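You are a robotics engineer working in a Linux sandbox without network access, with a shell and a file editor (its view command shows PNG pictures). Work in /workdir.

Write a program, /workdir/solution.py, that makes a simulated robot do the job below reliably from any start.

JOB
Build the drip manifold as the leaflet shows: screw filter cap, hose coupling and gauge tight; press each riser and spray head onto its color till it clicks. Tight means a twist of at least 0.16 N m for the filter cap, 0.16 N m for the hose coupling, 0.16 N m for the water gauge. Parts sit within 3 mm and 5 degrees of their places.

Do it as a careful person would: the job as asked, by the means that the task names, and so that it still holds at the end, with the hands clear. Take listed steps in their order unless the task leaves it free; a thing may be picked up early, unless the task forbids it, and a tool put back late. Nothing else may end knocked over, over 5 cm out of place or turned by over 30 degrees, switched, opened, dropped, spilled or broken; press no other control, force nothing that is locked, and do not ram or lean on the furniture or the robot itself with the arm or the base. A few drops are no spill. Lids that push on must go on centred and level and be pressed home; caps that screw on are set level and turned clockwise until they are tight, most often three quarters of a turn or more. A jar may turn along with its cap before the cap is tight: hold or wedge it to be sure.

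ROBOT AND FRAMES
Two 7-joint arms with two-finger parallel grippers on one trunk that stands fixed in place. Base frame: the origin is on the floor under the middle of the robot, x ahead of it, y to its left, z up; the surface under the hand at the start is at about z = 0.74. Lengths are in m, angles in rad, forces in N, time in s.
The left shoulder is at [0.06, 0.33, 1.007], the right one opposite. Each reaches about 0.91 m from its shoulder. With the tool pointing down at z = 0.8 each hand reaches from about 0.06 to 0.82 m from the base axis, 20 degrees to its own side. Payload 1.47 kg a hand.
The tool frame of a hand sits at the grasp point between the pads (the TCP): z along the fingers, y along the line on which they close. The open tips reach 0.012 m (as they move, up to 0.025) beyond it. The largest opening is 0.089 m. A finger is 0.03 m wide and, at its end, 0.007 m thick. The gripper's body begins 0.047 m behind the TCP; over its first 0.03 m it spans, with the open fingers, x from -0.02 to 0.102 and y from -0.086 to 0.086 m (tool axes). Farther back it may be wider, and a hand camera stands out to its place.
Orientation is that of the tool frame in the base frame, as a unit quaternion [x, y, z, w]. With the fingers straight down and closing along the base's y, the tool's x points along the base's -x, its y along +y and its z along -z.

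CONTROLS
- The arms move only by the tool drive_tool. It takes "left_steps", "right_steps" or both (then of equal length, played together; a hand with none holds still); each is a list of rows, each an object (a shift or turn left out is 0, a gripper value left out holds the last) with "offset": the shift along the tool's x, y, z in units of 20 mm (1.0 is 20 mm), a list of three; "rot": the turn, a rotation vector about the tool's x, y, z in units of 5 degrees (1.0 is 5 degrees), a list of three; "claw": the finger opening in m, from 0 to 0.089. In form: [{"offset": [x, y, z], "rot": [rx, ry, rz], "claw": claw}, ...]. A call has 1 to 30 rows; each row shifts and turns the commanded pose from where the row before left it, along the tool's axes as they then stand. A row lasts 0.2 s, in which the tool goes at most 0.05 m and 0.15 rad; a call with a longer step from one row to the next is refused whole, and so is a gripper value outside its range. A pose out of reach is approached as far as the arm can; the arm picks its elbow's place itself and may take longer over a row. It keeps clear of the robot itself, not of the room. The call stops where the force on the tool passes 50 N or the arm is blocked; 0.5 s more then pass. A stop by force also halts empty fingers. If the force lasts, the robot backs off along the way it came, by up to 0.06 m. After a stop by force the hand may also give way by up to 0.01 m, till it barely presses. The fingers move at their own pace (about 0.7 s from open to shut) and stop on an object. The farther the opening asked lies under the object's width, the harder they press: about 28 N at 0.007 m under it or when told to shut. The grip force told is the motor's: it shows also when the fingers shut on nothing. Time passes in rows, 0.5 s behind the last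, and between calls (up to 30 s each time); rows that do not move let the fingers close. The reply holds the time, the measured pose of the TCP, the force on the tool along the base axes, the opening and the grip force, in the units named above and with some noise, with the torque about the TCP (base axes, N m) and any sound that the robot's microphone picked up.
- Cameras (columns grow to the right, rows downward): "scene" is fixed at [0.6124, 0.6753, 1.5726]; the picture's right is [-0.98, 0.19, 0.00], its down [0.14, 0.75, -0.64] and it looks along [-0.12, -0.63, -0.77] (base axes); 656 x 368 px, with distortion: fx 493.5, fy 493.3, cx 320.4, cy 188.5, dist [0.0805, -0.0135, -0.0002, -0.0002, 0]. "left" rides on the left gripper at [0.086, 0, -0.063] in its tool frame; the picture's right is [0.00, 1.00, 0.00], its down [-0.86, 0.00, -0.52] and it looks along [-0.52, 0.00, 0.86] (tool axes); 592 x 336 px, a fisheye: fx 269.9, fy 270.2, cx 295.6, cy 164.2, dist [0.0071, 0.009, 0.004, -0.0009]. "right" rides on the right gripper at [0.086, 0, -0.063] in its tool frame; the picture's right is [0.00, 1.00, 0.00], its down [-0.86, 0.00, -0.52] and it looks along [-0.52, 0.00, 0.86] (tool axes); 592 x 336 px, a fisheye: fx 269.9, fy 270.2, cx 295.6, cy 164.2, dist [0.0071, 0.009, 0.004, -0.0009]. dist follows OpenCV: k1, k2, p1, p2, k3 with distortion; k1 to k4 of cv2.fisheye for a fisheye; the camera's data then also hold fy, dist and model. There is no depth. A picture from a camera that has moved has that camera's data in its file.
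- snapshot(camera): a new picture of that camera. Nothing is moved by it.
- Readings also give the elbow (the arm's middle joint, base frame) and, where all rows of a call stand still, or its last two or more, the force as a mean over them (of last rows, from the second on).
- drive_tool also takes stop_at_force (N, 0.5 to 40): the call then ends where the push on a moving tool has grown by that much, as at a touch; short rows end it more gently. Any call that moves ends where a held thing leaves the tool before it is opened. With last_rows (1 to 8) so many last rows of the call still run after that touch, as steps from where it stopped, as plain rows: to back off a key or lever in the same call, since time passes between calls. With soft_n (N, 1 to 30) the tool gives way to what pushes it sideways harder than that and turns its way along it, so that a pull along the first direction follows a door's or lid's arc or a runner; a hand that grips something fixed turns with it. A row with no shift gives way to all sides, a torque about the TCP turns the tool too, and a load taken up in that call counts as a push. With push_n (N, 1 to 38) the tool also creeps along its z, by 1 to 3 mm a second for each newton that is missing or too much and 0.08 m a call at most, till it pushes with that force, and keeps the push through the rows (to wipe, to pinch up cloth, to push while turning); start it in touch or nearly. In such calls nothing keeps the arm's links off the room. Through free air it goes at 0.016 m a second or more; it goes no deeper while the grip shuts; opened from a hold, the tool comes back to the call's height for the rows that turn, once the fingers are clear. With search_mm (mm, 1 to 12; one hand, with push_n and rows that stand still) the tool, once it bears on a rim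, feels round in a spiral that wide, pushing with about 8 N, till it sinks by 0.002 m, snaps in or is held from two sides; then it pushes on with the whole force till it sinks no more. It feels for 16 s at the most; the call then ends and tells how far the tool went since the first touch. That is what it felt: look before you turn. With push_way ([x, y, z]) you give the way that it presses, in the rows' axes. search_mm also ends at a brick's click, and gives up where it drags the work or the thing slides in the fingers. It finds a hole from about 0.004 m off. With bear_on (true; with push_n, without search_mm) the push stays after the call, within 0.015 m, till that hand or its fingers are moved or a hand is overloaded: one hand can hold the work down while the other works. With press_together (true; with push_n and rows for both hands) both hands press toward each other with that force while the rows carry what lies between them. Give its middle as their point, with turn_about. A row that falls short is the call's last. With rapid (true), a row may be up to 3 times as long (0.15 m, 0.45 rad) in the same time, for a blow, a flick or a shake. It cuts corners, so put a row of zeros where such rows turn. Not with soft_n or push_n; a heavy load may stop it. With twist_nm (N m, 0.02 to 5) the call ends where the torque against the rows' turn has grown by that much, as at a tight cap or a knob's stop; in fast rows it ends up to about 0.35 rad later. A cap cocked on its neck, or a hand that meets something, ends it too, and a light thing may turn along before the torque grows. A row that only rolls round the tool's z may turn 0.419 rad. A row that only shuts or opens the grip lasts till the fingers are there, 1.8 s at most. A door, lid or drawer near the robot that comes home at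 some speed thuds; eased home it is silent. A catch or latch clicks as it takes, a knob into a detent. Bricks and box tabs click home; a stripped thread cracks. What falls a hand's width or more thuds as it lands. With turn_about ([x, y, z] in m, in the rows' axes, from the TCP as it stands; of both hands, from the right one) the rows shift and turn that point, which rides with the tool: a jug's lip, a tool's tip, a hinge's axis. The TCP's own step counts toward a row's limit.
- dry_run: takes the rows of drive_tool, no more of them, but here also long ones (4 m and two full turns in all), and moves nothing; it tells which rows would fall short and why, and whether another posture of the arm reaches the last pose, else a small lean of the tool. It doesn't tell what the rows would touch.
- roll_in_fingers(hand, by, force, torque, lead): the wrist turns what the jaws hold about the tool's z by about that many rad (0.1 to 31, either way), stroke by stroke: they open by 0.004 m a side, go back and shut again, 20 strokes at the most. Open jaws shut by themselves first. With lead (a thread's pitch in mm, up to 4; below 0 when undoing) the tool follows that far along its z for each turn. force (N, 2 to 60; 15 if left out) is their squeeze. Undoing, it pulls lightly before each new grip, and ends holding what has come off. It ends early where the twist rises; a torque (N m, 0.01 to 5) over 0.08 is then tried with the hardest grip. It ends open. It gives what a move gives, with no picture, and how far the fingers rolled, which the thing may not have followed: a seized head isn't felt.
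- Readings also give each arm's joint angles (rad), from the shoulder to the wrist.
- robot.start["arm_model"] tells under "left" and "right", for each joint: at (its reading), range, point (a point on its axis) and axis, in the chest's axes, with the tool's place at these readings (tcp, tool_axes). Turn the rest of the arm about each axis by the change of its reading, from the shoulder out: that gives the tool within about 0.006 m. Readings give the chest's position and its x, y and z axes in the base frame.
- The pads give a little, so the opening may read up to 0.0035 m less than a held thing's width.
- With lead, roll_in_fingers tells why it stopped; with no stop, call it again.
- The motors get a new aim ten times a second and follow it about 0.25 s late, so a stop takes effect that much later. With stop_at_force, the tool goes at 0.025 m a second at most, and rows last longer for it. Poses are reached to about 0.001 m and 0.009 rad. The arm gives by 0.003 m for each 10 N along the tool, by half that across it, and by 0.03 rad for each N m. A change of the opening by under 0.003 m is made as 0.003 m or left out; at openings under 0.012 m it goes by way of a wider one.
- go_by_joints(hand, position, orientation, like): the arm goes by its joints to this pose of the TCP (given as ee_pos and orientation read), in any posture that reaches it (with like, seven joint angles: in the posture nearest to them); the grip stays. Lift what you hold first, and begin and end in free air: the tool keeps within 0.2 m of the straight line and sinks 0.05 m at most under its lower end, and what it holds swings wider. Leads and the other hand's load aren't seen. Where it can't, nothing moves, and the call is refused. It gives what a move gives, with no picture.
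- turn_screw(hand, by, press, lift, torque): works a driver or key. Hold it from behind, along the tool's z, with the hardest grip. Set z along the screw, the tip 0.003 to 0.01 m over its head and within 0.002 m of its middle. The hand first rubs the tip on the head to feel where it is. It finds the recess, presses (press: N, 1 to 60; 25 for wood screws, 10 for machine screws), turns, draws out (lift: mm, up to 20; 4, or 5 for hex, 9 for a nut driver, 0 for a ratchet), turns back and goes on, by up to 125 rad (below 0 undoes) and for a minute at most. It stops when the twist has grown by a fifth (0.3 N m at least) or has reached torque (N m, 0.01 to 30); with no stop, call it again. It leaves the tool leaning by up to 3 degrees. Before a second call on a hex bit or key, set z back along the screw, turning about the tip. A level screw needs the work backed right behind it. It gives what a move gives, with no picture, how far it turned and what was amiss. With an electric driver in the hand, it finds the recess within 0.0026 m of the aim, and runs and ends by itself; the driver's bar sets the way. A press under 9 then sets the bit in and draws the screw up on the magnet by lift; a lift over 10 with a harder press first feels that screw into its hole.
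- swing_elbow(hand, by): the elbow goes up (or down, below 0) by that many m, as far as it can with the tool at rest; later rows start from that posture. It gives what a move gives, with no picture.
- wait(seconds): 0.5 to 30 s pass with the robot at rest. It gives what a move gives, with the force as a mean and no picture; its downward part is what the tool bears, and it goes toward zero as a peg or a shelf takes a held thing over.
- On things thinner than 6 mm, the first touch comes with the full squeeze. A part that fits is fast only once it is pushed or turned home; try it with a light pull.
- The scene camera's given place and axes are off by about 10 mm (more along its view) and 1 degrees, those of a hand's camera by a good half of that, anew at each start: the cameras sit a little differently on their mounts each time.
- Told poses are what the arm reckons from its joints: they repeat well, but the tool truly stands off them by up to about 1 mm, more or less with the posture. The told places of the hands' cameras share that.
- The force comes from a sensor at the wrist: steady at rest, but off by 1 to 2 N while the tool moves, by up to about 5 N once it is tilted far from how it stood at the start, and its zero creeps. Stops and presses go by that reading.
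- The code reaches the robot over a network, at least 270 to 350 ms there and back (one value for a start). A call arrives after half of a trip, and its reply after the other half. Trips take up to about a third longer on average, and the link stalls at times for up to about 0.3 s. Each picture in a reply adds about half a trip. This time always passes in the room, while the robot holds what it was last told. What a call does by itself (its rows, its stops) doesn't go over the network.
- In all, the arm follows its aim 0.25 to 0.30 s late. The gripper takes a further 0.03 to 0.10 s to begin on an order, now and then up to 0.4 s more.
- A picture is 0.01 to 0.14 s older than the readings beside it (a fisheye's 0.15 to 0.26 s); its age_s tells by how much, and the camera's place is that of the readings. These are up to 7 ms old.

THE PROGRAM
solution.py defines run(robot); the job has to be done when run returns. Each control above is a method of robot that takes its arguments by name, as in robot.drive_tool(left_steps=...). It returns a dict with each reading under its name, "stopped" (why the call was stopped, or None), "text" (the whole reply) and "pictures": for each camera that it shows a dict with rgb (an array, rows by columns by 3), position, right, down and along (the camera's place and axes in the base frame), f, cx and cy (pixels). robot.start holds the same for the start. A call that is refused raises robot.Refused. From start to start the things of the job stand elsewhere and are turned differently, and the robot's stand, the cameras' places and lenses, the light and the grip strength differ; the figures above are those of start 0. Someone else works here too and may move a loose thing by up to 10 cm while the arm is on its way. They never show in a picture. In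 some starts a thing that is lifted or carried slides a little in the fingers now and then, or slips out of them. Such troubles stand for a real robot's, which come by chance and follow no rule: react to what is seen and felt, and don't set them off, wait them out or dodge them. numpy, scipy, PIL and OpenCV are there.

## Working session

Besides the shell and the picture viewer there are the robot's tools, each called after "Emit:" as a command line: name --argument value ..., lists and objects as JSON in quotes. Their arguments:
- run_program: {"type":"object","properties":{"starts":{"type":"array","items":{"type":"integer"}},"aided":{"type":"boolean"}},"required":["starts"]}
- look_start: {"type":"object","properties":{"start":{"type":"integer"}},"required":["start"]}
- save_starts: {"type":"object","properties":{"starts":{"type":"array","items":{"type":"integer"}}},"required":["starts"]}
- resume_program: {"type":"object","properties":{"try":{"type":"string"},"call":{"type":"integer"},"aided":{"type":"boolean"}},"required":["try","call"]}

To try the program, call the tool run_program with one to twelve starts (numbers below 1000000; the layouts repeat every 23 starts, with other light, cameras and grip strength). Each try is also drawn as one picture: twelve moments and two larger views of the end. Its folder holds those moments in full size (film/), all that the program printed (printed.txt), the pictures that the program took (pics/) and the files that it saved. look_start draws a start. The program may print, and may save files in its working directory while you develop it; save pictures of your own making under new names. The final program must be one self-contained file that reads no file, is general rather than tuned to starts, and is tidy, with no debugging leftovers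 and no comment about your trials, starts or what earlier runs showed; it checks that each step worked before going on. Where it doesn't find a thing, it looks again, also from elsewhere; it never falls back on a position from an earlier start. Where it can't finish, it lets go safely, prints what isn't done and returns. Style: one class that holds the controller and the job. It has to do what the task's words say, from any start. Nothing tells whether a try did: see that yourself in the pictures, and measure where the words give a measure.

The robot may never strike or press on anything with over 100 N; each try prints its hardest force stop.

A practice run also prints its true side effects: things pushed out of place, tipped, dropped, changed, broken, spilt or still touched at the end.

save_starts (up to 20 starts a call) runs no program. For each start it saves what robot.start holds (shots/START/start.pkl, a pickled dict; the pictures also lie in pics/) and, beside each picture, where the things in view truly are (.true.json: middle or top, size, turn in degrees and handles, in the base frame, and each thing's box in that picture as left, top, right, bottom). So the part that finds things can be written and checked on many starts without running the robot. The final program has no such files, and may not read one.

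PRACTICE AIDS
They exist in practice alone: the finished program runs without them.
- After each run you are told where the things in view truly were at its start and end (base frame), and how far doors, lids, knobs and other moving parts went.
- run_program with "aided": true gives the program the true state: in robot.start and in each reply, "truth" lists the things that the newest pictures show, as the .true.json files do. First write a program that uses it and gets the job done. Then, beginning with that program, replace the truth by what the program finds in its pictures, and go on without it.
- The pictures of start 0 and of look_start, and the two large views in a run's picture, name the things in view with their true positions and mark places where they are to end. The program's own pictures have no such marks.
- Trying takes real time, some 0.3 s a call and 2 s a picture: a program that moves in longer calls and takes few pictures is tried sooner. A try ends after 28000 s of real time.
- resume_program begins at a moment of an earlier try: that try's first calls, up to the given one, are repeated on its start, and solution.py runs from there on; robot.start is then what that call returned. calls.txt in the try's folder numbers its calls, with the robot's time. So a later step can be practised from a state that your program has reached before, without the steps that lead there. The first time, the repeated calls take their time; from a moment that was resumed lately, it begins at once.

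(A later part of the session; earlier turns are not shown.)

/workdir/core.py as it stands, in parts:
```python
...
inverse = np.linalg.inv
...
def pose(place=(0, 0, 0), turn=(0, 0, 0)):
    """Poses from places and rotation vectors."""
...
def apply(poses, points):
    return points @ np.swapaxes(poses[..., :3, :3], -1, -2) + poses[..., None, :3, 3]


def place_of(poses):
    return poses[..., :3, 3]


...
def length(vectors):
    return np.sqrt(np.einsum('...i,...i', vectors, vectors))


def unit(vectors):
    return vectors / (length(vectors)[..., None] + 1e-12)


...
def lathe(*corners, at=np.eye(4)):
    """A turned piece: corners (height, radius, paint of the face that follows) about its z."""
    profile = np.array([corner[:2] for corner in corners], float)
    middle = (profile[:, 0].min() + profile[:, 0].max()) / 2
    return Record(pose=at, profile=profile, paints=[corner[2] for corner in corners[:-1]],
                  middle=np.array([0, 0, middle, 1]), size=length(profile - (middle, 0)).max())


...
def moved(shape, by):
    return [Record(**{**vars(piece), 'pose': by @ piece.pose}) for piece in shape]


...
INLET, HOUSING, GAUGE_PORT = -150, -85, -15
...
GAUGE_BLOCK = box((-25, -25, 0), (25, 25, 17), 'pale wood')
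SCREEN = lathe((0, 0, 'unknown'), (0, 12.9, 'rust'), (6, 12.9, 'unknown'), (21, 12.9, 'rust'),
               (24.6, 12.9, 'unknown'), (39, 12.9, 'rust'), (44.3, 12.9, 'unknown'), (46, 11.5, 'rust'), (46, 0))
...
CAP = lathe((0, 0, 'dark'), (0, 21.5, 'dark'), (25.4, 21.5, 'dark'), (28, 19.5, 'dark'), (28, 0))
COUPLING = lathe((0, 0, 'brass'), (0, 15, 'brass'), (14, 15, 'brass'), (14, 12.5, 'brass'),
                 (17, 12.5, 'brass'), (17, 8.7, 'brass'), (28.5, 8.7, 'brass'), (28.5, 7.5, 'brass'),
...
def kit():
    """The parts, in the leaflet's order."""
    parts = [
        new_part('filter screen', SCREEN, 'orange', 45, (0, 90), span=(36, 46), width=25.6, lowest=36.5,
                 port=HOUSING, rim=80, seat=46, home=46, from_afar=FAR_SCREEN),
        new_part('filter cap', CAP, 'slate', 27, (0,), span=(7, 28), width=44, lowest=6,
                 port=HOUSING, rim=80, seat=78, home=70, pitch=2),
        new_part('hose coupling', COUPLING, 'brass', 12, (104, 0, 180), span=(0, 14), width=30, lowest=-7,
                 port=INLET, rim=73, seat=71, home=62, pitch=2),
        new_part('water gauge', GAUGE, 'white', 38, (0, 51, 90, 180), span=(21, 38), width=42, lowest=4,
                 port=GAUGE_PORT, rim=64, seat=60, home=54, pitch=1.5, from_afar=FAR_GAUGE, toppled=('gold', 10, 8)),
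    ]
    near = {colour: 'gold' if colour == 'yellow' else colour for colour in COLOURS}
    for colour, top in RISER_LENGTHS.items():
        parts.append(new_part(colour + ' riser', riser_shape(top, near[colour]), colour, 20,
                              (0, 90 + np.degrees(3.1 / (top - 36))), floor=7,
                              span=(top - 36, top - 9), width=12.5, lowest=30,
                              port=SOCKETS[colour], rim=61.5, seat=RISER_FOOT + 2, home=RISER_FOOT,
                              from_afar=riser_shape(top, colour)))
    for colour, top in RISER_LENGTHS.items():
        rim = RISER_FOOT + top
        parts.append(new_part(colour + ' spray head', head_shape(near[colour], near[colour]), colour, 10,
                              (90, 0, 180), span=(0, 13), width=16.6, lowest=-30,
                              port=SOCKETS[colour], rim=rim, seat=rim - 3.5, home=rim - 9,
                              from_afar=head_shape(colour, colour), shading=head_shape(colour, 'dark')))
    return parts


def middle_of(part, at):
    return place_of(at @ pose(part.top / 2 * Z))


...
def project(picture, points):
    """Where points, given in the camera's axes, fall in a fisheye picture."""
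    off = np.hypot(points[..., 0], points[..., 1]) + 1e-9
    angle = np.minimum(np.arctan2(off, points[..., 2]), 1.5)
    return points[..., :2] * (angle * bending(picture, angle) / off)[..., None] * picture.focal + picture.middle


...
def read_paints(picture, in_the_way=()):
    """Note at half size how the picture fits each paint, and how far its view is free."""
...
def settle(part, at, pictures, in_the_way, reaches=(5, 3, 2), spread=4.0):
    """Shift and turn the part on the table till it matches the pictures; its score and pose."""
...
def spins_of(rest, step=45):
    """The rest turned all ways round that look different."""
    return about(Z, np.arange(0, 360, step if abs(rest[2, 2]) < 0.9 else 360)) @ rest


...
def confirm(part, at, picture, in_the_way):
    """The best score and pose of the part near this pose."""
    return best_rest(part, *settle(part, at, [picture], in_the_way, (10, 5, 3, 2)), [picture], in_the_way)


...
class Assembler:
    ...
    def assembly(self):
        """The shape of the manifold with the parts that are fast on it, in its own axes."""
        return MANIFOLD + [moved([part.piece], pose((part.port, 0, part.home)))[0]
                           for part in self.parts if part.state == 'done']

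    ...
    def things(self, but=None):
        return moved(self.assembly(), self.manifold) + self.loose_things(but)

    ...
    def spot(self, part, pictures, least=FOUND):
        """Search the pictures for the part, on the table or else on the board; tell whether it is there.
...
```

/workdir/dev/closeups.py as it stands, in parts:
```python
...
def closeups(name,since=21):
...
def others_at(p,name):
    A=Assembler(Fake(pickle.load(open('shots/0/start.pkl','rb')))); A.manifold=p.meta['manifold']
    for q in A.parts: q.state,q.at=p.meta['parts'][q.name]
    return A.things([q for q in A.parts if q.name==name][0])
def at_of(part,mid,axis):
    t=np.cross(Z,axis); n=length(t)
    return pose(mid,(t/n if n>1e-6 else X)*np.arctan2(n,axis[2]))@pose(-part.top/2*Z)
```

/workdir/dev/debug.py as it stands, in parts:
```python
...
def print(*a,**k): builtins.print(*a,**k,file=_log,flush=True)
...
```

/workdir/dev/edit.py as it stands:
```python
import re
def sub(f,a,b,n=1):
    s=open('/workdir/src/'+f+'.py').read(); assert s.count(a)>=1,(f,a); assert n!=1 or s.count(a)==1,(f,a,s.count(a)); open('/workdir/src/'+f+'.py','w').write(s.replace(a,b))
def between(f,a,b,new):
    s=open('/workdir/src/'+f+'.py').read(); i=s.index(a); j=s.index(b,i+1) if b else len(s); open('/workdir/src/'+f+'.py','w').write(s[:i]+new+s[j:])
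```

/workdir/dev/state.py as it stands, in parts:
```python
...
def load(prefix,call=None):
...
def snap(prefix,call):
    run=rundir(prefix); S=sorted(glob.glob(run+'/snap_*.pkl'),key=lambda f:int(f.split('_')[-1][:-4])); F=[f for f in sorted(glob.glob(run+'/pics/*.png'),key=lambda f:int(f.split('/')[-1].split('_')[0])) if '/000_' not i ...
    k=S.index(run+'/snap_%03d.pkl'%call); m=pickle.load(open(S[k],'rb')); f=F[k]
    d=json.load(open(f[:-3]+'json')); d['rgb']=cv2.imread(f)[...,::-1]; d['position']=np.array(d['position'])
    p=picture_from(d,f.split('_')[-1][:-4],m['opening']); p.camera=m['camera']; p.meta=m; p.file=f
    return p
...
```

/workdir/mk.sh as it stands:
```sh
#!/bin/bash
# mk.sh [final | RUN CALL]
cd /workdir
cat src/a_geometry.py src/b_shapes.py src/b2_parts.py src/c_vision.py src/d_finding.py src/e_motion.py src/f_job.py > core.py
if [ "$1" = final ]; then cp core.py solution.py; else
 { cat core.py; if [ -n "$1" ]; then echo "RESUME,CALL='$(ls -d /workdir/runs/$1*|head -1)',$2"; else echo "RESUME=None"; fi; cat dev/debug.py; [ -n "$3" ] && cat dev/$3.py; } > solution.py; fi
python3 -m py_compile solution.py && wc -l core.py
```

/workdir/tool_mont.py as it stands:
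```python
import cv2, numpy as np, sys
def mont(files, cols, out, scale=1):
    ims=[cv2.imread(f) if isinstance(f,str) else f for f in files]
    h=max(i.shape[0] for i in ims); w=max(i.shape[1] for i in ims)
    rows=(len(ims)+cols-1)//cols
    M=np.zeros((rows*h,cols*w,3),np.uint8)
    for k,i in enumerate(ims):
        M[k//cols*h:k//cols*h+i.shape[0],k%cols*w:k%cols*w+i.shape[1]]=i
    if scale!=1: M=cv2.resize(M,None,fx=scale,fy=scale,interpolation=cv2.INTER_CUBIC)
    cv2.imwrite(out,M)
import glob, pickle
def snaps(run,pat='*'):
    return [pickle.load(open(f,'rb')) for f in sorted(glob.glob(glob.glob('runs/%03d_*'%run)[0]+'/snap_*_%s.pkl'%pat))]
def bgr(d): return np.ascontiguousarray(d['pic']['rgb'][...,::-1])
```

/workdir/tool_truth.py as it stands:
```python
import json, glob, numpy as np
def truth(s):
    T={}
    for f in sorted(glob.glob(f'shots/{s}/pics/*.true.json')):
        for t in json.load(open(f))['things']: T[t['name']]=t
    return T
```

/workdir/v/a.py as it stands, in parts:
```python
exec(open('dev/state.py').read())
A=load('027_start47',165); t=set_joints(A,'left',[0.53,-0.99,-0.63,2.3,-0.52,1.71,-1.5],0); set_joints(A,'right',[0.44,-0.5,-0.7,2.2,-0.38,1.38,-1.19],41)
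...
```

Emit:
run_program --starts '[8,18]' --aided true

```text
start 8: the program ran to its end; ended at 309 s after 182 calls; force stops 1, the hardest at 50 N; side effects: wj dr lid is still touched; picture: runs/028_start8/film.png
truly, at the start (base frame, m): drip manifold middle [0.621, 0.066, 0.78], turned -88.0 degrees; filter screen middle [0.518, -0.038, 0.763], turned -44.0 degrees; filter cap middle [0.502, 0.24, 0.754], turned -156.0 degrees; hose coupling middle [0.653, 0.324, 0.753], turned -135.0 degrees; water gauge middle [0.448, -0.119, 0.759], turned -19.0 degrees; red riser middle [0.54, 0.041, 0.748], turned 154.0 degrees; red spray head middle [0.46, 0.056, 0.748], turned 138.0 degrees; yellow riser middle [0.693, -0.293, 0.787], turned -98.0 degrees; yellow spray head middle [0.482, -0.192, 0.748], turned 116.0 degrees; green riser middle [0.533, -0.271, 0.795], turned -98.0 degrees; green spray head middle [0.532, -0.108, 0.748], turned 32.0 degrees; blue riser middle [0.64, -0.286, 0.802], turned -98.0 degrees; blue spray head middle [0.525, -0.198, 0.748], turned -150.0 degrees; gauge block middle [0.505, 0.12, 0.748], turned -90.0 degrees; riser block middle [0.613, -0.282, 0.749], turned -98.0 degrees; thumb nut middle [0.49, 0.463, 0.747], turned -90.0 degrees
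truly, at the end (base frame, m): drip manifold middle [0.621, 0.066, 0.78], turned -88.0 degrees; filter screen middle [0.439, 0.309, 0.753], turned -136.0 degrees; filter cap middle [0.29, -0.49, 1.047], turned 19.0 degrees; hose coupling middle [0.653, 0.324, 0.753], turned -135.0 degrees; water gauge middle [0.448, -0.119, 0.759], turned -19.0 degrees; yellow riser middle [0.693, -0.293, 0.787], turned -98.0 degrees; yellow spray head middle [0.482, -0.192, 0.748], turned 116.0 degrees; green riser middle [0.533, -0.271, 0.795], turned -98.0 degrees; blue riser middle [0.64, -0.286, 0.802], turned -98.0 degrees; blue spray head middle [0.525, -0.198, 0.748], turned -150.0 degrees; end cap middle [0.47, 0.55, 0.747], turned -90.0 degrees; thumb nut middle [0.49, 0.463, 0.747], turned -90.0 degrees; thumb nut middle [0.56, 0.483, 0.747], turned -90.0 degrees; chain sprocket middle [0.548, 0.565, 0.749], turned -90.0 degrees
Setback: the filter screen is not where it was.
Traceback (most recent call last):
Traceback (most recent call last):
END t 309.2 cpu 25 rss 147

start 18: the program ran to its end; ended at 538 s after 286 calls; force stops 0; side effects: wj dr lid on the floor; picture: runs/028_start18/film.png
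truly, at the start (base frame, m): drip manifold middle [0.682, 0.065, 0.78], turned -90.0 degrees; filter screen middle [0.567, 0.005, 0.763], turned -109.0 degrees; filter cap middle [0.701, 0.375, 0.754], turned 79.0 degrees; hose coupling middle [0.649, 0.285, 0.753], turned -120.0 degrees; water gauge middle [0.538, 0.247, 0.759], turned -13.0 degrees; red riser middle [0.56, -0.259, 0.748], turned -134.0 degrees; red spray head middle [0.482, -0.132, 0.748], turned -92.0 degrees; yellow riser middle [0.707, -0.189, 0.787], turned -94.0 degrees; yellow spray head middle [0.481, 0.282, 0.748], turned 158.0 degrees; green riser middle [0.545, -0.178, 0.795], turned -94.0 degrees; green spray head middle [0.513, -0.029, 0.748], turned 96.0 degrees; blue riser middle [0.653, -0.185, 0.802], turned -94.0 degrees; blue spray head middle [0.55, 0.081, 0.748], turned -57.0 degrees; gauge block middle [0.555, 0.17, 0.748], turned -90.0 degrees; riser block middle [0.626, -0.184, 0.749], turned -94.0 degrees; thumb nut middle [0.54, 0.513, 0.747], turned -90.0 degrees
truly, at the end (base frame, m): drip manifold middle [0.682, 0.065, 0.78], turned -90.0 degrees; filter screen middle [0.663, 0.504, 0.753], turned -159.0 degrees; filter cap middle [0.35, 0.41, 0.014], turned 5.0 degrees; hose coupling middle [0.649, 0.285, 0.753], turned -120.0 degrees; water gauge middle [0.538, 0.247, 0.759], turned -13.0 degrees; red riser middle [0.56, -0.259, 0.748], turned -134.0 degrees; red spray head middle [0.482, -0.132, 0.748], turned -92.0 degrees; yellow riser middle [0.707, -0.189, 0.787], turned -94.0 degrees; yellow spray head middle [0.481, 0.28, 0.748], turned -109.0 degrees; green riser middle [0.545, -0.178, 0.795], turned -94.0 degrees; green spray head middle [0.513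, -0.029, 0.748], turned 96.0 degrees; blue riser middle [0.653, -0.185, 0.802], turned -94.0 degrees; blue spray head middle [0.55, 0.081, 0.748], turned -57.0 degrees; riser block middle [0.626, -0.184, 0.749], turned -94.0 degrees; manifold leaflet middle [0.849, 0.046, 0.873], turned -88.0 degrees; thumb nut middle [0.54, 0.513, 0.747], turned -90.0 degrees
Setback: the filter screen is not where it was.
Traceback (most recent call last):
Setback: the filter cap is not where it was.
Setback: the filter cap is nowhere to be seen.
Setback: the filter cap is nowhere to be seen.
Setback: the left hand did not arrive (None).
Setback: the filter cap is not where it was.
Setback: the filter cap is nowhere to be seen.
Setback: the filter cap is nowhere to be seen.
Traceback (most recent call last):
END t 537.2 cpu 47 rss 147
```

```bash
cd /workdir && grep -E -A6 "Traceback" runs/028_start8/log.txt | cut -c1-200 | head -30; grep -E "DROP|NOW|Setback|TRUE part|==|pick" runs/028_start8/log.txt | sed 's/TRUE man.*TRUE//' | cut -c1-150 | tail -60; echo; grep -E "DROP|NOW|Setback|TRUE part|==|pick" runs/028_start18/log.txt | sed 's/TRUE man.*TRUE//'| cut -c1-150 | head -70
```

```text
Traceback (most recent call last):
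  File "solution.py", line 1806, in _build
    try: _drop(s,s.parts[k],tilt,y)
         ~~~~~^^^^^^^^^^^^^^^^^^^^^
  File "solution.py", line 1791, in _drop
    s.travel(h.hand,maps,raised(put.tools[k,0],60),put.joints[k,0]); s.move(h.hand,put.tools[k,0],step=8)
    ~~~~~~~~^^^^^^^^^^^^^^^^^^^^^^^^^^^^^^^^^^^^^^^^^^^^^^^^^^^^^^^
--
Traceback (most recent call last):
  File "solution.py", line 1806, in _build
    try: _drop(s,s.parts[k],tilt,y)
         ~~~~~^^^^^^^^^^^^^^^^^^^^^
  File "solution.py", line 1791, in _drop
    s.travel(h.hand,maps,raised(put.tools[k,0],60),put.joints[k,0]); s.move(h.hand,put.tools[k,0],step=8)
    ~~~~~~~~^^^^^^^^^^^^^^^^^^^^^^^^^^^^^^^^^^^^^^^^^^^^^^^^^^^^^^^
== filter screen loose call 46 t 62.8 cpu 16
   pick left width 25.6 11 slant 0 direct True clutter True z [-0. -0. -1.] [ 0.68  0.49  0.    1.67 -0.    0.98 -2.42]
52 snapshot left  part [518. -38.  23.] -44.0 0
54 snapshot left  part [518. -38.  23.] -44.0 0
57 snapshot left  part [518. -37.  23.] -44.0 0
DROP filter screen 90 60 [491.  -28.   12.9]
68 snapshot left  part [455.  12.  13.] -134.0 90
NOW [455.  12.  13.] 90 -134.0
72 snapshot left  part [455.  12.  13.] -134.0 90
75 snapshot left  part [455.  12.  13.] -134.0 90
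78 snapshot left  part [455.  12.  13.] -134.0 90
81 snapshot left  part [455.  12.  13.] -134.0 90
84 snapshot left  part [455.  12.  13.] -134.0 90
87 snapshot left  part [455.  12.  13.] -134.0 90
== filter screen loose call 87 t 153.1 cpu 18
   pick right width 25.6 11 slant 85 direct True clutter True z [ 0.09  0.   -1.  ] [ 0.78  0.24 -0.01  2.16 -0.09  0.68 -2.3 ]
93 snapshot right  part [455.  12.  13.] -134.0 90
Setback: the filter screen is not where it was.
== filter screen loose call 93 t 167.4 cpu 19
   pick left width 46.0 7 slant 180 direct False clutter True z [-0.  0. -1.] [ 0.68  0.31  0.    2.07 -0.    0.77 -1.65]
99 snapshot left  part [455.  12.  13.] -134.0 90
101 snapshot left  part [455.  12.  13.] -134.0 90
104 snapshot left  part [455.  12.  13.] -133.0 90
DROP filter screen 180 60 [472. 336.  46.]
== filter cap loose call 127 t 197.8 cpu 21
   pick left width 44 11 slant 0 direct True clutter True z [-0. -0. -1.] [ 0.2   0.13  0.    2.29 -0.    0.71 -2.45]
131 snapshot left  part [501. 241.  14.] -156.0 0
133 snapshot left  part [501. 241.  14.] -156.0 0
136 snapshot left  part [501. 241.  14.] -156.0 0
DROP filter cap 90 45 [580.12 375.    21.5 ]
147 snapshot left  part [486. 359.  22.] 105.0 90
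NOW [486. 359.  22.] 90 105.0
150 snapshot left  part [486. 359.  22.] 105.0 90
154 snapshot left  part [486. 359.  22.] 105.0 90
157 snapshot left  part [486. 359.  22.] 105.0 90
160 snapshot left  part [486. 359.  22.] 105.0 90
163 snapshot left  part [486. 359.  22.] 105.0 90
166 snapshot left  part [486. 359.  22.] 105.0 90
== filter cap loose call 166 t 271.3 cpu 23
   pick right width 44 11 slant 55 direct True clutter True z [ 0.5   0.29 -0.82] [ 1.17  1.   -0.15  1.11 -0.39  0.54 -2.26]
173 snapshot right  part [486. 359.  22.] 105.0 90
175 snapshot right  part [486. 359.  22.] 105.0 90
178 snapshot right  part [486. 359.  22.] 106.0 90
DROP filter cap 180 60 [472. -28.  28.]

== filter screen loose call 46 t 67.7 cpu 16
   pick left width 25.6 11 slant 0 direct True clutter True z [ 0. -0. -1.] [ 0.57  0.54  0.    1.59 -0.    1.01 -0.98]
52 snapshot left  part [567.   5.  23.] -109.0 0
54 snapshot left  part [567.   5.  23.] -109.0 0
57 snapshot left  part [566.   5.  23.] -109.0 0
DROP filter screen 90 60 [523.5  348.08  12.9 ]
67 snapshot left  part [457. 308.  13.] 81.0 91
NOW [457. 308.  13.] 91 81.0
70 snapshot left  part [457. 308.  13.] 81.0 91
73 snapshot left  part [457. 308.  13.] 81.0 91
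76 snapshot left  part [457. 308.  13.] 81.0 91
79 snapshot left  part [457. 308.  13.] 81.0 91
82 snapshot left  part [457. 308.  13.] 81.0 91
85 snapshot left  part [457. 308.  13.] 81.0 91
== filter screen loose call 85 t 151.1 cpu 19
   pick left width 25.6 11 slant 85 direct True clutter True z [ 0.05 -0.09 -0.99] [-0.34 -0.1   0.3   2.58  0.21  0.62  1.88]
88 snapshot left  part [457. 308.  13.] 81.0 91
Setback: the filter screen is not where it was.
== filter screen loose call 88 t 154.4 cpu 19
   pick left width 25.6 11 slant 85 direct True clutter True z [ 0.09 -0.02 -1.  ] [-0.03 -0.17  0.06  2.67  0.05  0.56  2.91]
91 snapshot left  part [457. 308.  13.] 81.0 91
93 snapshot left  part [457. 308.  13.] 81.0 91
96 snapshot left  part [457. 308.  13.] 77.0 90
DROP filter screen 180 60 [568. 344.  46.]
== filter cap loose call 100 t 178.1 cpu 20
   pick left width 44 11 slant 0 direct True clutter True z [ 0. -0. -1.] [-0.07  0.73  0.    1.39 -0.    1.03 -0.94]
104 snapshot left  part [702. 375.  14.] 79.0 0
106 snapshot left  part [702. 375.  14.] 79.0 0
109 snapshot left  part [701. 374.  14.] 80.0 0
DROP filter cap 90 45 [519.   355.88  21.5 ]
119 snapshot left  part [ 350.  410. -726.] 5.0 180
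NOW [ 350.  410. -726.] 180 5.0
== filter cap loose call 119 t 214.1 cpu 22
   pick right width 44 7 slant -135 direct False clutter True z [-0.    0.71 -0.71] [ 1.42  0.96 -0.38  1.29  1.39  0.48 -1.41]
125 snapshot right  part [ 350.  410. -726.] 5.0 180
Setback: the filter cap is not where it was.
== filter cap lost call 125 t 231.2 cpu 27
131 snapshot left  part [ 350.  410. -726.] 5.0 180
134 snapshot left  part [ 350.  410. -726.] 5.0 180
137 snapshot left  part [ 350.  410. -726.] 5.0 180
140 snapshot left  part [ 350.  410. -726.] 5.0 180
143 snapshot left  part [ 350.  410. -726.] 5.0 180
146 snapshot left  part [ 350.  410. -726.] 5.0 180
151 snapshot right  part [ 350.  410. -726.] 5.0 180
154 snapshot right  part [ 350.  410. -726.] 5.0 180
157 snapshot right  part [ 350.  410. -726.] 5.0 180
Setback: the filter cap is nowhere to be seen.
== filter cap lost call 157 t 291.8 cpu 31
162 snapshot left  part [ 350.  410. -726.] 5.0 180
165 snapshot left  part [ 350.  410. -726.] 5.0 180
168 snapshot left  part [ 350.  410. -726.] 5.0 180
171 snapshot left  part [ 350.  410. -726.] 5.0 180
174 snapshot left  part [ 350.  410. -726.] 5.0 180
177 snapshot left  part [ 350.  410. -726.] 5.0 180
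182 snapshot right  part [ 350.  410. -726.] 5.0 180
185 snapshot right  part [ 350.  410. -726.] 5.0 180
188 snapshot right  part [ 350.  410. -726.] 5.0 180
Setback: the filter cap is nowhere to be seen.
== filter cap lost call 188 t 350.8 cpu 35
193 snapshot left  part [ 350.  410. -726.] 5.0 180
196 snapshot left  part [ 350.  410. -726.] 5.0 180
199 snapshot left  part [ 350.  410. -726.] 5.0 180
202 snapshot left  part [ 350.  410. -726.] 5.0 180
205 snapshot left  part [ 350.  410. -726.] 5.0 180
208 snapshot left  part [ 350.  410. -726.] 5.0 180
213 snapshot right  part [ 350.  410. -726.] 5.0 180
216 snapshot right  part [ 350.  410. -726.] 5.0 180
219 snapshot right  part [ 350.  410. -726.] 5.0 180
== filter cap loose call 219 t 407.8 cpu 39
   pick left width 44 11 slant -10 direct True clutter True z [ 0.09  0.15 -0.98] [-0.69  1.04  0.41  0.92 -0.5   1.11 -2.39]
```

```bash
cd /workdir && cat > v/t.py <<'E'
exec(open('dev/state.py').read())
def crop(run,call,c,r=45,size=240):
    p=snap(run,call); u=project(p,apply(inverse(p.camera),np.array([c],float)))[0]; d=length(place_of(p.camera)-c); rr=270*r/d; k=size/2/rr
    im=np.clip(p.rgb*p.gains*175,0,255).astype(np.uint8)[...,::-1]
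    o=cv2.warpAffine(np.ascontiguousarray(im),np.array([[k,0,-k*(u[0]-rr)],[0,k,-k*(u[1]-rr)]]),(size,size),flags=cv2.INTER_CUBIC); cv2.putText(o,str(call),(3,14),0,.5,(255,255,255)); return o
rows=[np.hstack([crop('028_start8',c,(455,12,13),38) for c in (72,75,78,81,84,87)]),
np.hstack([crop('028_start18',c,(457,308,13),38) for c in (70,73,76,79,82,88)]),
np.hstack([crop('028_start8',c,(486,359,22),38) for c in (150,154,157,160,163,173)])]
cv2.imwrite('v/a.png',np.vstack(rows))
E
./py v/t.py; W=170 ./lg 028_start8 86 112; W=170 ./lg 028_start18 85 100
```

```text
86 l 10 t 153.1 [447.5 26.6 214.9] F [0.4 -0.1 0.4] w 36.8 q [1.1 0.23 -0.45 1.79 0.04 1.3 2.73] 
87 TRUE man [621. 66.] -88.0 TRUE part [455. 12. 13.] -134.0 90
== filter screen loose call 87 t 153.1 cpu 18
 pick right width 25.6 11 slant 85 direct True clutter True z [0.09 0. -1.] [0.78 0.24 -0.01 2.16 -0.09 0.68 -2.3]
89 l 30 t 161.1 [288.1 477.6 330.7] F [0.4 -0.4 0.3] w 36.8 q [0.85 -1.22 -0.68 2.27 -0.68 1.91 -1.25] 
90 r 1 t 162.5 [289.6 -478.3 331.4] F [-0.1 0.1 -0.1] w 36.3
92 r 18 t 167.4 [424.9 12.4 96.7] F [-0.3 -0.2 -0.1] w 36.3 q [1.18 0.26 -0.42 2.16 0.07 0.68 -2.42] 
93 TRUE man [621. 66.] -88.0 TRUE part [455. 12. 13.] -134.0 90
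 confirm 0.20 [455.94 17.31 12.9] moved [0.94 5.31 -0.] axis [-0.97 -0.23 0.] 0.974
 search filter screen 0.72 (array([455.03, 11.23, 12.9]), array([-0.72, 0.69, 0.]))
Setback: the filter screen is not where it was.
== filter screen loose call 93 t 167.4 cpu 19
 pick left width 46.0 7 slant 180 direct False clutter True z [-0. 0. -1.] [0.68 0.31 0. 2.07 -0. 0.77 -1.65]
95 r 17 t 173.8 [288.8 -478.6 330.6] F [0.1 -0.3 -0.3] w 36.3 q [0.26 -0.87 -0.52 2.33 -0.39 1.61 -1.68] 
97 l 18 t 178.8 [453.7 11.3 91.2] F [0. -0.1 0.4] w 36.8 q [1.48 0.45 -0.86 2.05 0.46 0.84 -1.97] 
98 l 1 t 180.0 [453.8 11.4 90.9] F [-0.1 -0.3 0.1] w 52.9
99 TRUE man [621. 66.] -88.0 TRUE part [455. 12. 13.] -134.0 90
 confirm 0.78 [454.12 11.81 12.9] moved [-0.91 0.58 0.] axis [-0.73 0.68 0.] 1.0
100 l 6 {'saf': 5} t 183.2 [455.3 12.3 50.5] F [0.2 -0.1 0.2] w 52.9
101 TRUE man [621. 66.] -88.0 TRUE part [455. 12. 13.] -134.0 90
 confirm 0.74 [454.28 11.99 12.9] moved [0.16 0.18 -0.] axis [-0.73 0.68 0.] 1.0
102 l 4 {'saf': 5} t 185.8 [454.4 11.7 25.5] F [-0.1 0. 0.2] w 52.9
103 l 1 t 187.5 [454.3 11.8 25.7] F [-0.1 -0.1 0.2] w 46.0
104 TRUE man [621. 66.] -88.0 TRUE part [455. 12. 13.] -133.0 90
105 l 4 t 189.7 [455. 11.4 80.7] F [0.3 0. 0.] w 46.0
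DROP filter screen 180 60 [472. 336. 46.]
106 dry_run left hand would fall short: row 27, 28, 29, 30 (row 27: joint 2, 5, 6 at its end (1 is at the shoulder); short by 0.035 m and 0.07 rad; no clear posture reach
107 dry_run left hand would fall short: row 27, 28, 29, 30 (row 27: joint 2, 5, 6 at its end (1 is at the shoulder); short by 0.035 m and 0.07 rad; no clear posture reach
108 dry_run left hand would fall short: row 27, 28, 29, 30 (row 27: joint 2, 5, 6 at its end (1 is at the shoulder); short by 0.035 m and 0.07 rad; no clear posture reach
109 dry_run left hand would fall short: row 27, 28, 29, 30 (row 27: joint 2, 5, 6 at its end (1 is at the shoulder); short by 0.035 m and 0.07 rad; no clear posture reach
110 dry_run left hand would fall short: row 27, 28, 29, 30 (row 27: joint 2, 6 at its end (1 is at the shoulder); short by 0.074 m and 0.157 rad; no clear posture reaches
111 dry_run left hand would fall short: row 27, 28, 29, 30 (row 27: joint 2, 6 at its end (1 is at the shoulder); short by 0.099 m and 0.192 rad; no clear posture reaches
112 dry_run left hand would fall short: row 27, 28, 29, 30 (row 27: joint 2, 6 at its end (1 is at the shoulder); short by 0.067 m and 0.14 rad; no clear posture reaches 
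85 TRUE man [682. 65.] -90.0 TRUE part [457. 308. 13.] 81.0 91
== filter screen loose call 85 t 151.1 cpu 19
 pick left width 25.6 11 slant 85 direct True clutter True z [0.05 -0.09 -0.99] [-0.34 -0.1 0.3 2.58 0.21 0.62 1.88]
87 l 5 t 154.4 [440.9 335.7 96.7] F [0. -0.3 -0.3] w 36.3
88 TRUE man [682. 65.] -90.0 TRUE part [457. 308. 13.] 81.0 91
 confirm 0.21 [452.57 304.94 13.27] moved [-4.43 -3.06 -0.] axis [-0.38 0.92 -0.02] 0.992
 search filter screen 0.77 (array([456.61, 308.52, 12.9]), array([-0.98, 0.22, 0.]))
Setback: the filter screen is not where it was.
== filter screen loose call 88 t 154.4 cpu 19
 pick left width 25.6 11 slant 85 direct True clutter True z [0.09 -0.02 -1.] [-0.03 -0.17 0.06 2.67 0.05 0.56 2.91]
90 l 8 t 158.7 [426.4 314.9 96.5] F [0. -0.2 0.] w 36.3
91 TRUE man [682. 65.] -90.0 TRUE part [457. 308. 13.] 81.0 91
 confirm 0.79 [456.39 308.25 12.9] moved [-0.22 -0.27 -0.] axis [-0.98 0.22 0.] 1.0
92 l 6 {'saf': 5} t 162.0 [426.3 314.8 56.6] F [0.1 -0.4 -0.1] w 36.3
93 TRUE man [682. 65.] -90.0 TRUE part [457. 308. 13.] 81.0 91
 confirm 0.84 [456.31 308.66 12.9] moved [-0.08 0.41 -0.] axis [-0.98 0.22 0.] 1.0
94 l 4 {'saf': 5} t 164.7 [426.1 314.9 32.9] F [-0.2 -0.4 -0.1] w 36.3
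95 l 1 t 166.0 [426.2 315. 33.] F [-0.1 -0.3 0.1] w 25.7
96 TRUE man [682. 65.] -90.0 TRUE part [457. 308. 13.] 77.0 90
97 l 4 t 168.3 [425.7 315. 87.9] F [0.1 -0.3 -0.5] w 25.7
DROP filter screen 180 60 [568. 344. 46.]
99 l 30 t 176.0 [327.1 467.5 297.7] F [0. -0.4 -0.1] w 25.7 q [0.11 -0.7 -0.41 2.39 -0.29 1.41 -1.11] 
100 l 6 t 178.1 [288.7 478.3 329.5] F [0. -0.4 -0.3] w 25.7
Traceback (most recent call last):
 File "solution.py", line 1806, in _build
 try: _drop(s,s.parts[k],tilt,y)
 ~~~~~^^^^^^^^^^^^^^^^^^^^^
 File "solution.py", line 1791, in _drop
 s.travel(h.hand,maps,raised(put.tools[k,0],60),put.joints[k,0]); s.move(h.hand,put.tools[k,0],step=8)
 ~~~~~~~~^^^^^^^^^^^^^^^^^^^^^^^^^^^^^^^^^^^^^^^^^^^^^^^^^^^^^^^
 File "solution.py", line 1133, in travel
 raise RuntimeError(f'the {hand} hand has no clear way')
RuntimeError: the left hand has no clear way
```

View /workdir/v/a.png

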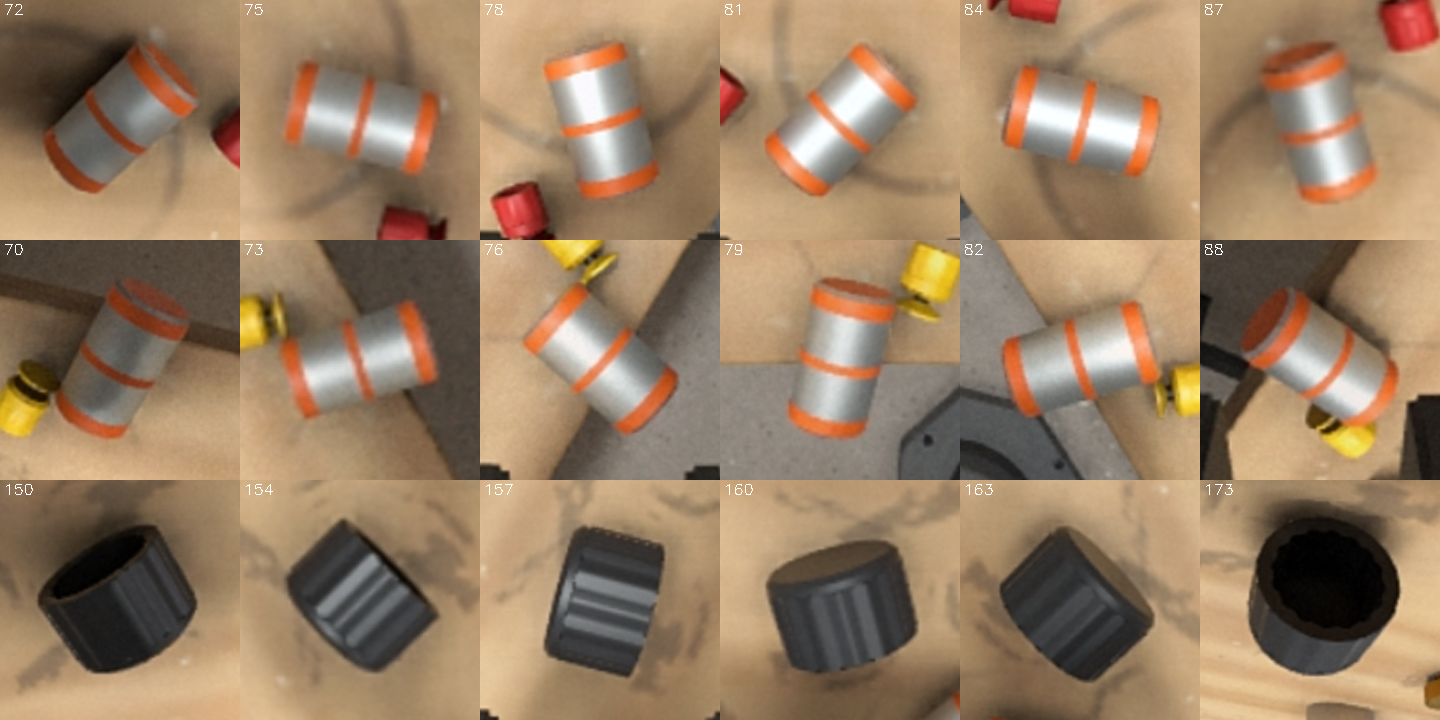

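```bash
cd /workdir && cat > v/t.py <<'E'
exec(open('dev/state.py').read())
def crop(run,call,c,ax,r=45,size=240):
    p=snap(run,call); u=project(p,apply(inverse(p.camera),np.array([c],float)))[0]; d=length(place_of(p.camera)-c); rr=270*r/d; k=size/2/rr
    im=np.clip(p.rgb*p.gains*175,0,255).astype(np.uint8)[...,::-1]
    o=cv2.warpAffine(np.ascontiguousarray(im),np.array([[k,0,-k*(u[0]-rr)],[0,k,-k*(u[1]-rr)]]),(size,size),flags=cv2.INTER_CUBIC); cv2.putText(o,'%d %.2f'%(call,unit(place_of(p.camera)-c)@ax),(3,14),0,.5,(255,255,255))
    e=project(p,apply(inverse(p.camera),np.array([np.add(c,30*np.array(ax))],float)))[0]; cv2.circle(o,tuple(int(v) for v in (e-u+rr)*k),4,(0,255,0),-1)
    return o
rows=[np.hstack([crop('028_start8',c,(455,12,13),(-.73,.68,0),34,300) for c in cs]) for cs in ((68,72,87,93,99),)]
rows+=[np.hstack([crop('028_start18',c,(457,308,13),(-.98,.22,0),34,300) for c in cs]) for cs in ((70,79,85,88,91),)]
cv2.imwrite('v/a.png',np.vstack(rows))
E
./py v/t.py
```

```text
(no output)
```

View /workdir/v/a.png

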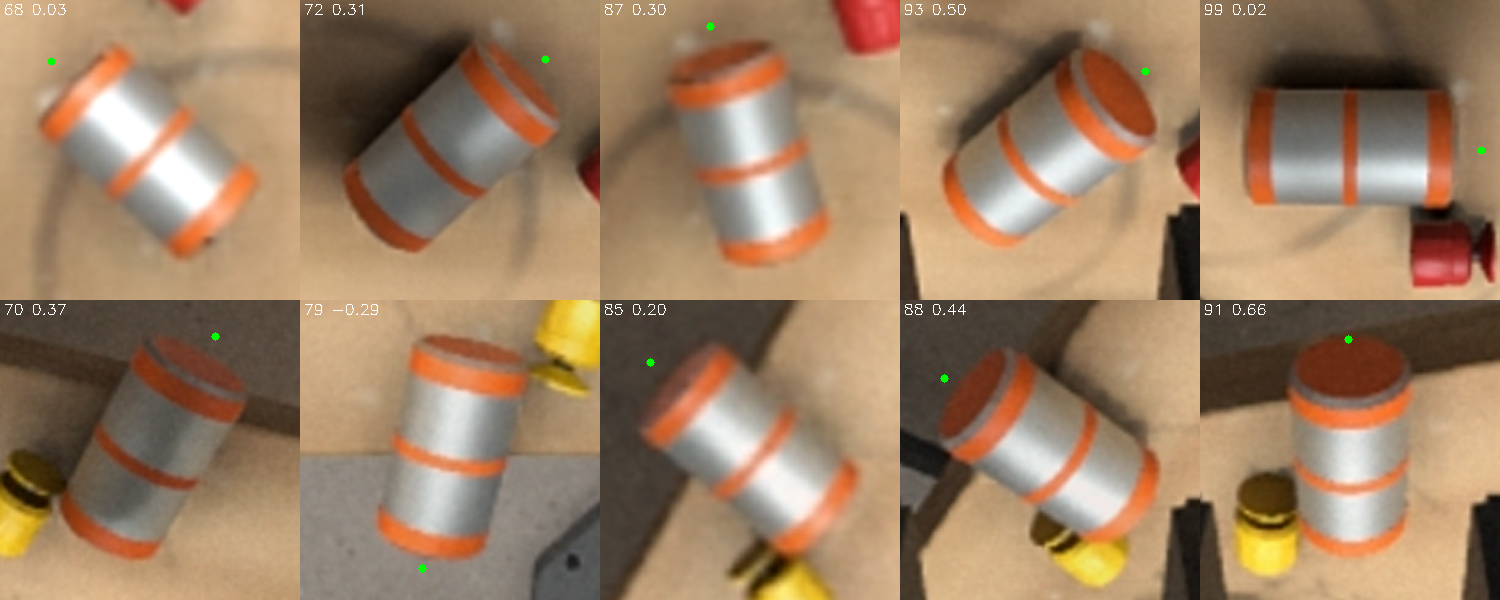

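```bash
cd /workdir && cat dev/closeups.py dev/scores.py && ./py dev/scores.py 025
```

```text
# exec after dev/state.py: closeups(name, since) -> [(run, call, score, middle, axis, true)]
import re
def closeups(name,since=21):
    out=[]
    for f in sorted(glob.glob('runs/*/log.txt')):
        run=f.split('/')[1]
        if int(run[:3])<since or not os.path.exists(f'runs/{run}/snap_005.pkl'): continue
        part=None
        for l in open(f):
            w=l.split()
            if not w: continue
            if w[0]=='==': part=' '.join(w[1:w.index('call')-1])
            elif len(w)>1 and w[1]=='snapshot':
                call=int(w[0]); m=re.search(r'TRUE part \[(.*?)\] (\S+) (\S+)',l); true=m and np.r_[np.array(m[1].split(),float),float(m[3])]
            elif w[0]=='confirm' and part==name:
                v=[np.array(x.split(),float) for x in re.findall(r'\[(.*?)\]',l)]
                out.append((run,call,float(w[1]),v[0],v[2],true))
    return out
def others_at(p,name):
    A=Assembler(Fake(pickle.load(open('shots/0/start.pkl','rb')))); A.manifold=p.meta['manifold']
    for q in A.parts: q.state,q.at=p.meta['parts'][q.name]
    return A.things([q for q in A.parts if q.name==name][0])
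def at_of(part,mid,axis):
    t=np.cross(Z,axis); n=length(t)
    return pose(mid,(t/n if n>1e-6 else X)*np.arctan2(n,axis[2]))@pose(-part.top/2*Z)
import glob,re,sys,collections,numpy as np
S=collections.defaultdict(lambda:collections.defaultdict(list))
for f in sorted(glob.glob('runs/*/log.txt')):
    if int(f.split('/')[1][:3])<int(sys.argv[1]): continue
    part=None
    for l in open(f):
        w=l.split()
        if not w: continue
        if w[0]=='==': part=' '.join(w[1:w.index('call')-1]); st=w[w.index('call')-1]
        elif w[0]=='confirm': S['confirm'][part].append(float(w[1]))
        elif w[0]=='search' and part is None:
            m=re.match(r'\s*search (.*?) (\d\.\d\d)',l); S['survey'][m[1]].append(float(m[2]))
        elif w[0]=='hold': S['hold'][part].append(float(l.split('[')[1].split()[0]))
        elif w[0]=='refit' and part: S['refit '+st][part].append(float(w[1]))
        elif w[0]=='inspect': S['inspect'][part].append(float(w[1]))
for k,v in S.items():
    print(k)
    for p,x in v.items(): x=np.sort(x); print('  %-18s n%3d'%(p,len(x)),' '.join('%.2f'%a for a in x[:6]),'med %.2f'%np.median(x))
survey
  filter screen      n 19 0.30 0.54 0.60 0.60 0.61 0.62 med 0.68
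  filter cap         n 18 0.79 0.80 0.82 0.83 0.83 0.83 med 0.84
  hose coupling      n 18 0.66 0.68 0.71 0.71 0.74 0.74 med 0.75
  water gauge        n 18 0.76 0.76 0.80 0.82 0.82 0.83 med 0.86
  red riser          n 18 0.78 0.78 0.79 0.79 0.79 0.81 med 0.81
  yellow riser       n 18 0.60 0.61 0.61 0.62 0.62 0.62 med 0.64
  green riser        n 18 0.58 0.65 0.65 0.68 0.68 0.68 med 0.71
  blue riser         n 18 0.71 0.74 0.75 0.75 0.75 0.76 med 0.77
  red spray head     n 18 0.68 0.68 0.69 0.71 0.72 0.72 med 0.73
  yellow spray head  n 19 0.44 0.56 0.60 0.60 0.61 0.62 med 0.64
  green spray head   n 18 0.67 0.69 0.69 0.69 0.70 0.71 med 0.72
  blue spray head    n 18 0.67 0.71 0.71 0.72 0.72 0.73 med 0.74
confirm
  filter screen      n 42 0.20 0.21 0.49 0.56 0.57 0.59 med 0.74
  filter cap         n 42 0.04 0.07 0.22 0.67 0.70 0.71 med 0.81
  hose coupling      n 46 0.14 0.23 0.25 0.30 0.40 0.40 med 0.69
  water gauge        n 37 0.04 0.24 0.26 0.30 0.31 0.47 med 0.66
  red riser          n 32 0.74 0.76 0.76 0.77 0.77 0.77 med 0.82
  yellow riser       n 26 0.60 0.63 0.74 0.75 0.81 0.81 med 0.83
  green riser        n 24 0.78 0.79 0.80 0.81 0.81 0.81 med 0.84
  blue riser         n 24 0.82 0.84 0.84 0.85 0.85 0.85 med 0.87
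  red spray head     n 30 0.00 0.76 0.77 0.79 0.80 0.80 med 0.86
  yellow spray head  n 32 0.71 0.71 0.71 0.72 0.72 0.74 med 0.77
  green spray head   n 54 0.72 0.73 0.73 0.74 0.74 0.74 med 0.77
  blue spray head    n 24 0.75 0.77 0.79 0.79 0.80 0.81 med 0.84
hold
  filter screen      n 32 0.67 0.69 0.69 0.70 0.71 0.73 med 0.77
  filter cap         n 34 0.39 0.44 0.48 0.50 0.50 0.50 med 0.55
  hose coupling      n 30 0.67 0.68 0.69 0.69 0.69 0.69 med 0.72
  water gauge        n 30 0.24 0.26 0.30 0.32 0.41 0.41 med 0.53
  red riser          n 74 0.54 0.57 0.58 0.58 0.59 0.59 med 0.61
  yellow riser       n 24 0.40 0.41 0.41 0.42 0.42 0.43 med 0.51
  green riser        n 24 0.47 0.48 0.51 0.52 0.53 0.53 med 0.57
  blue riser         n 24 0.53 0.54 0.56 0.58 0.59 0.59 med 0.62
  red spray head     n 24 0.57 0.60 0.70 0.70 0.71 0.72 med 0.76
  yellow spray head  n 24 0.49 0.52 0.52 0.54 0.55 0.56 med 0.62
  green spray head   n 56 0.55 0.55 0.55 0.57 0.57 0.58 med 0.65
  blue spray head    n 30 0.32 0.33 0.39 0.39 0.49 0.53 med 0.59
refit held
  filter screen      n 32 0.57 0.57 0.61 0.62 0.64 0.65 med 0.66
  filter cap         n 34 0.49 0.54 0.55 0.57 0.58 0.60 med 0.64
  hose coupling      n 30 0.42 0.45 0.48 0.48 0.51 0.54 med 0.57
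  water gauge        n 30 0.46 0.51 0.58 0.58 0.62 0.63 med 0.72
  red riser          n 98 0.27 0.28 0.28 0.28 0.28 0.28 med 0.37
  yellow riser       n 24 0.52 0.54 0.58 0.59 0.60 0.60 med 0.61
  green riser        n 24 0.54 0.57 0.60 0.61 0.61 0.62 med 0.64
  blue riser         n 24 0.56 0.60 0.62 0.64 0.64 0.65 med 0.69
  red spray head     n 24 0.39 0.40 0.41 0.47 0.69 0.70 med 0.74
  yellow spray head  n 24 0.31 0.32 0.33 0.37 0.38 0.41 med 0.47
  green spray head   n 82 0.23 0.23 0.24 0.24 0.24 0.24 med 0.59
  blue spray head    n 30 0.46 0.48 0.50 0.53 0.53 0.53 med 0.61
refit set
  filter screen      n 16 0.58 0.60 0.64 0.65 0.65 0.66 med 0.67
  filter cap         n 16 0.58 0.60 0.62 0.63 0.64 0.64 med 0.66
  hose coupling      n 14 0.52 0.57 0.57 0.58 0.58 0.58 med 0.58
  water gauge        n 14 0.59 0.59 0.61 0.61 0.62 0.62 med 0.63
  red riser          n 12 0.59 0.59 0.59 0.60 0.61 0.62 med 0.62
  yellow riser       n 12 0.60 0.60 0.61 0.61 0.62 0.62 med 0.62
  green riser        n 12 0.62 0.63 0.64 0.66 0.66 0.68 med 0.69
  blue riser         n 12 0.62 0.64 0.65 0.67 0.67 0.68 med 0.68
  red spray head     n 13 0.57 0.57 0.57 0.59 0.60 0.61 med 0.61
  yellow spray head  n 12 0.58 0.60 0.61 0.62 0.62 0.65 med 0.66
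  green spray head   n 11 0.61 0.65 0.66 0.66 0.66 0.66 med 0.66
  blue spray head    n 11 0.62 0.62 0.65 0.68 0.69 0.70 med 0.70
```

```bash
cd /workdir && cat > v/e.py <<'E'
exec(open('dev/edit.py').read())
between('b2_parts',"SCREEN = lathe(","COUPLING = lathe(","""SCREEN = lathe((0, 0, 'rust'), (0, 11.5, 'unknown'), (1.7, 12.9, 'rust'), (6.7, 12.9, 'unknown'), (21.2, 12.9, 'rust'),
               (24.8, 12.9, 'unknown'), (39.3, 12.9, 'rust'), (44.3, 12.9, 'unknown'), (46, 11.5, 'rust'), (46, 0))
FAR_SCREEN = lathe((0, 0, 'orange'), (0, 12.9, 'orange'), (6.3, 12.9, 'unknown'), (39.3, 12.9, 'orange'),
                   (44.3, 12.9, 'orange'), (46, 11.5, 'orange'), (46, 0))
CAP = lathe((0, 0, 'dark'), (0, 21.5, 'dark'), (25.4, 21.5, 'dark'), (28, 19.5, 'dark'), (28, 0))
SHADED_CAP = lathe((25, 0, 'dark'), (25, 17, 'dark'), (0, 17, 'slate'), (0, 21.5, 'slate'), (28, 21.5, 'slate'), (28, 0))
""")
sub('b2_parts',"""CAP, 'slate', 27, (0,), span=(7, 28), width=44, lowest=6,
                 port=HOUSING, rim=80, seat=78, home=70, pitch=2),""","""CAP, 'slate', 27, (0, 90, 180), span=(7, 28), width=44, lowest=6,
                 port=HOUSING, rim=80, seat=78, home=70, pitch=2, shading=SHADED_CAP, toppled=('dark', 14, 21)),""")
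E
python3 v/e.py && ./mk.sh && cat > v/t.py <<'E'
exec(open('dev/state.py').read()); exec(open('dev/closeups.py').read())
P={p.name:p for p in kit()}
cap=P['filter cap']
# lying cap, single pictures
A=load('028_start8',166); cap=A.P['filter cap']; cap.known=True
for c in (147,150,154,157,160,163,166,173,175):
    p=snap('028_start8',c); read_paints(p,moved(A.assembly(),A.manifold)+A.fixtures); t=time.time()
    ok=A.spot(cap,[p]); s,at=confirm(cap,cap.at,p,A.things(cap)); print(c,ok,'%.2f'%s,middle_of(cap,at),at[:3,2],'%.1f'%(time.time()-t))
out=[]
for run,call,score,mid,axis,true in closeups('filter cap',25):
    if score<.45 or axis[2]<.9: continue
    p=snap(run,call); o=others_at(p,'filter cap'); at=at_of(cap,mid,axis)
    s=settle(cap,at,[p],o,(10,5,3,2))[0]; f=[max(settle(cap,t,[p],o,(6,3,2))[0] for t in pose(mid*(1,1,0))@spins_of(r)) for r in cap.rests[1:]]
    out.append((score,s,*f))
out=np.array(out); print(out.min(0),np.median(out,0),(out[:,1]-out[:,2:].max(1)).min())
out=[]
scr=P['filter screen']
for run,call,score,mid,axis,true in closeups('filter screen',25):
    if score<.45: continue
    p=snap(run,call); o=others_at(p,'filter screen'); out.append((score,confirm(scr,at_of(scr,mid,axis),p,o)[0]))
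out=np.array(out); print(np.sort(out,0)[:5].T,np.median(out,0))
E
./py v/t.py
```

```text
1704 core.py
147 True 0.84 [483.86 358.17  21.5 ] [-0.96 -0.27  0.  ] 0.6
150 True 0.82 [485.68 358.5   21.5 ] [0.96 0.27 0.  ] 0.6
154 True 0.85 [485.48 358.18  21.5 ] [0.96 0.27 0.  ] 0.6
157 True 0.74 [485.36 358.71  21.5 ] [0.96 0.27 0.  ] 0.6
160 True 0.74 [485.51 358.72  21.5 ] [0.96 0.28 0.  ] 0.7
163 True 0.66 [485.55 358.61  21.5 ] [0.96 0.27 0.  ] 0.6
166 True 0.76 [485.4  358.61  21.5 ] [0.96 0.27 0.  ] 0.6
173 True 0.82 [485.85 358.57  21.5 ] [0.97 0.26 0.  ] 1.0
175 True 0.72 [486.04 359.22  21.5 ] [0.95 0.3  0.  ] 0.6
[0.71 0.61 0.31 0.48] [0.82 0.73 0.5  0.65] -0.08342786677325875
[[0.49 0.56 0.57 0.59 0.6 ]
 [0.47 0.53 0.56 0.56 0.59]] [0.75 0.76]
```

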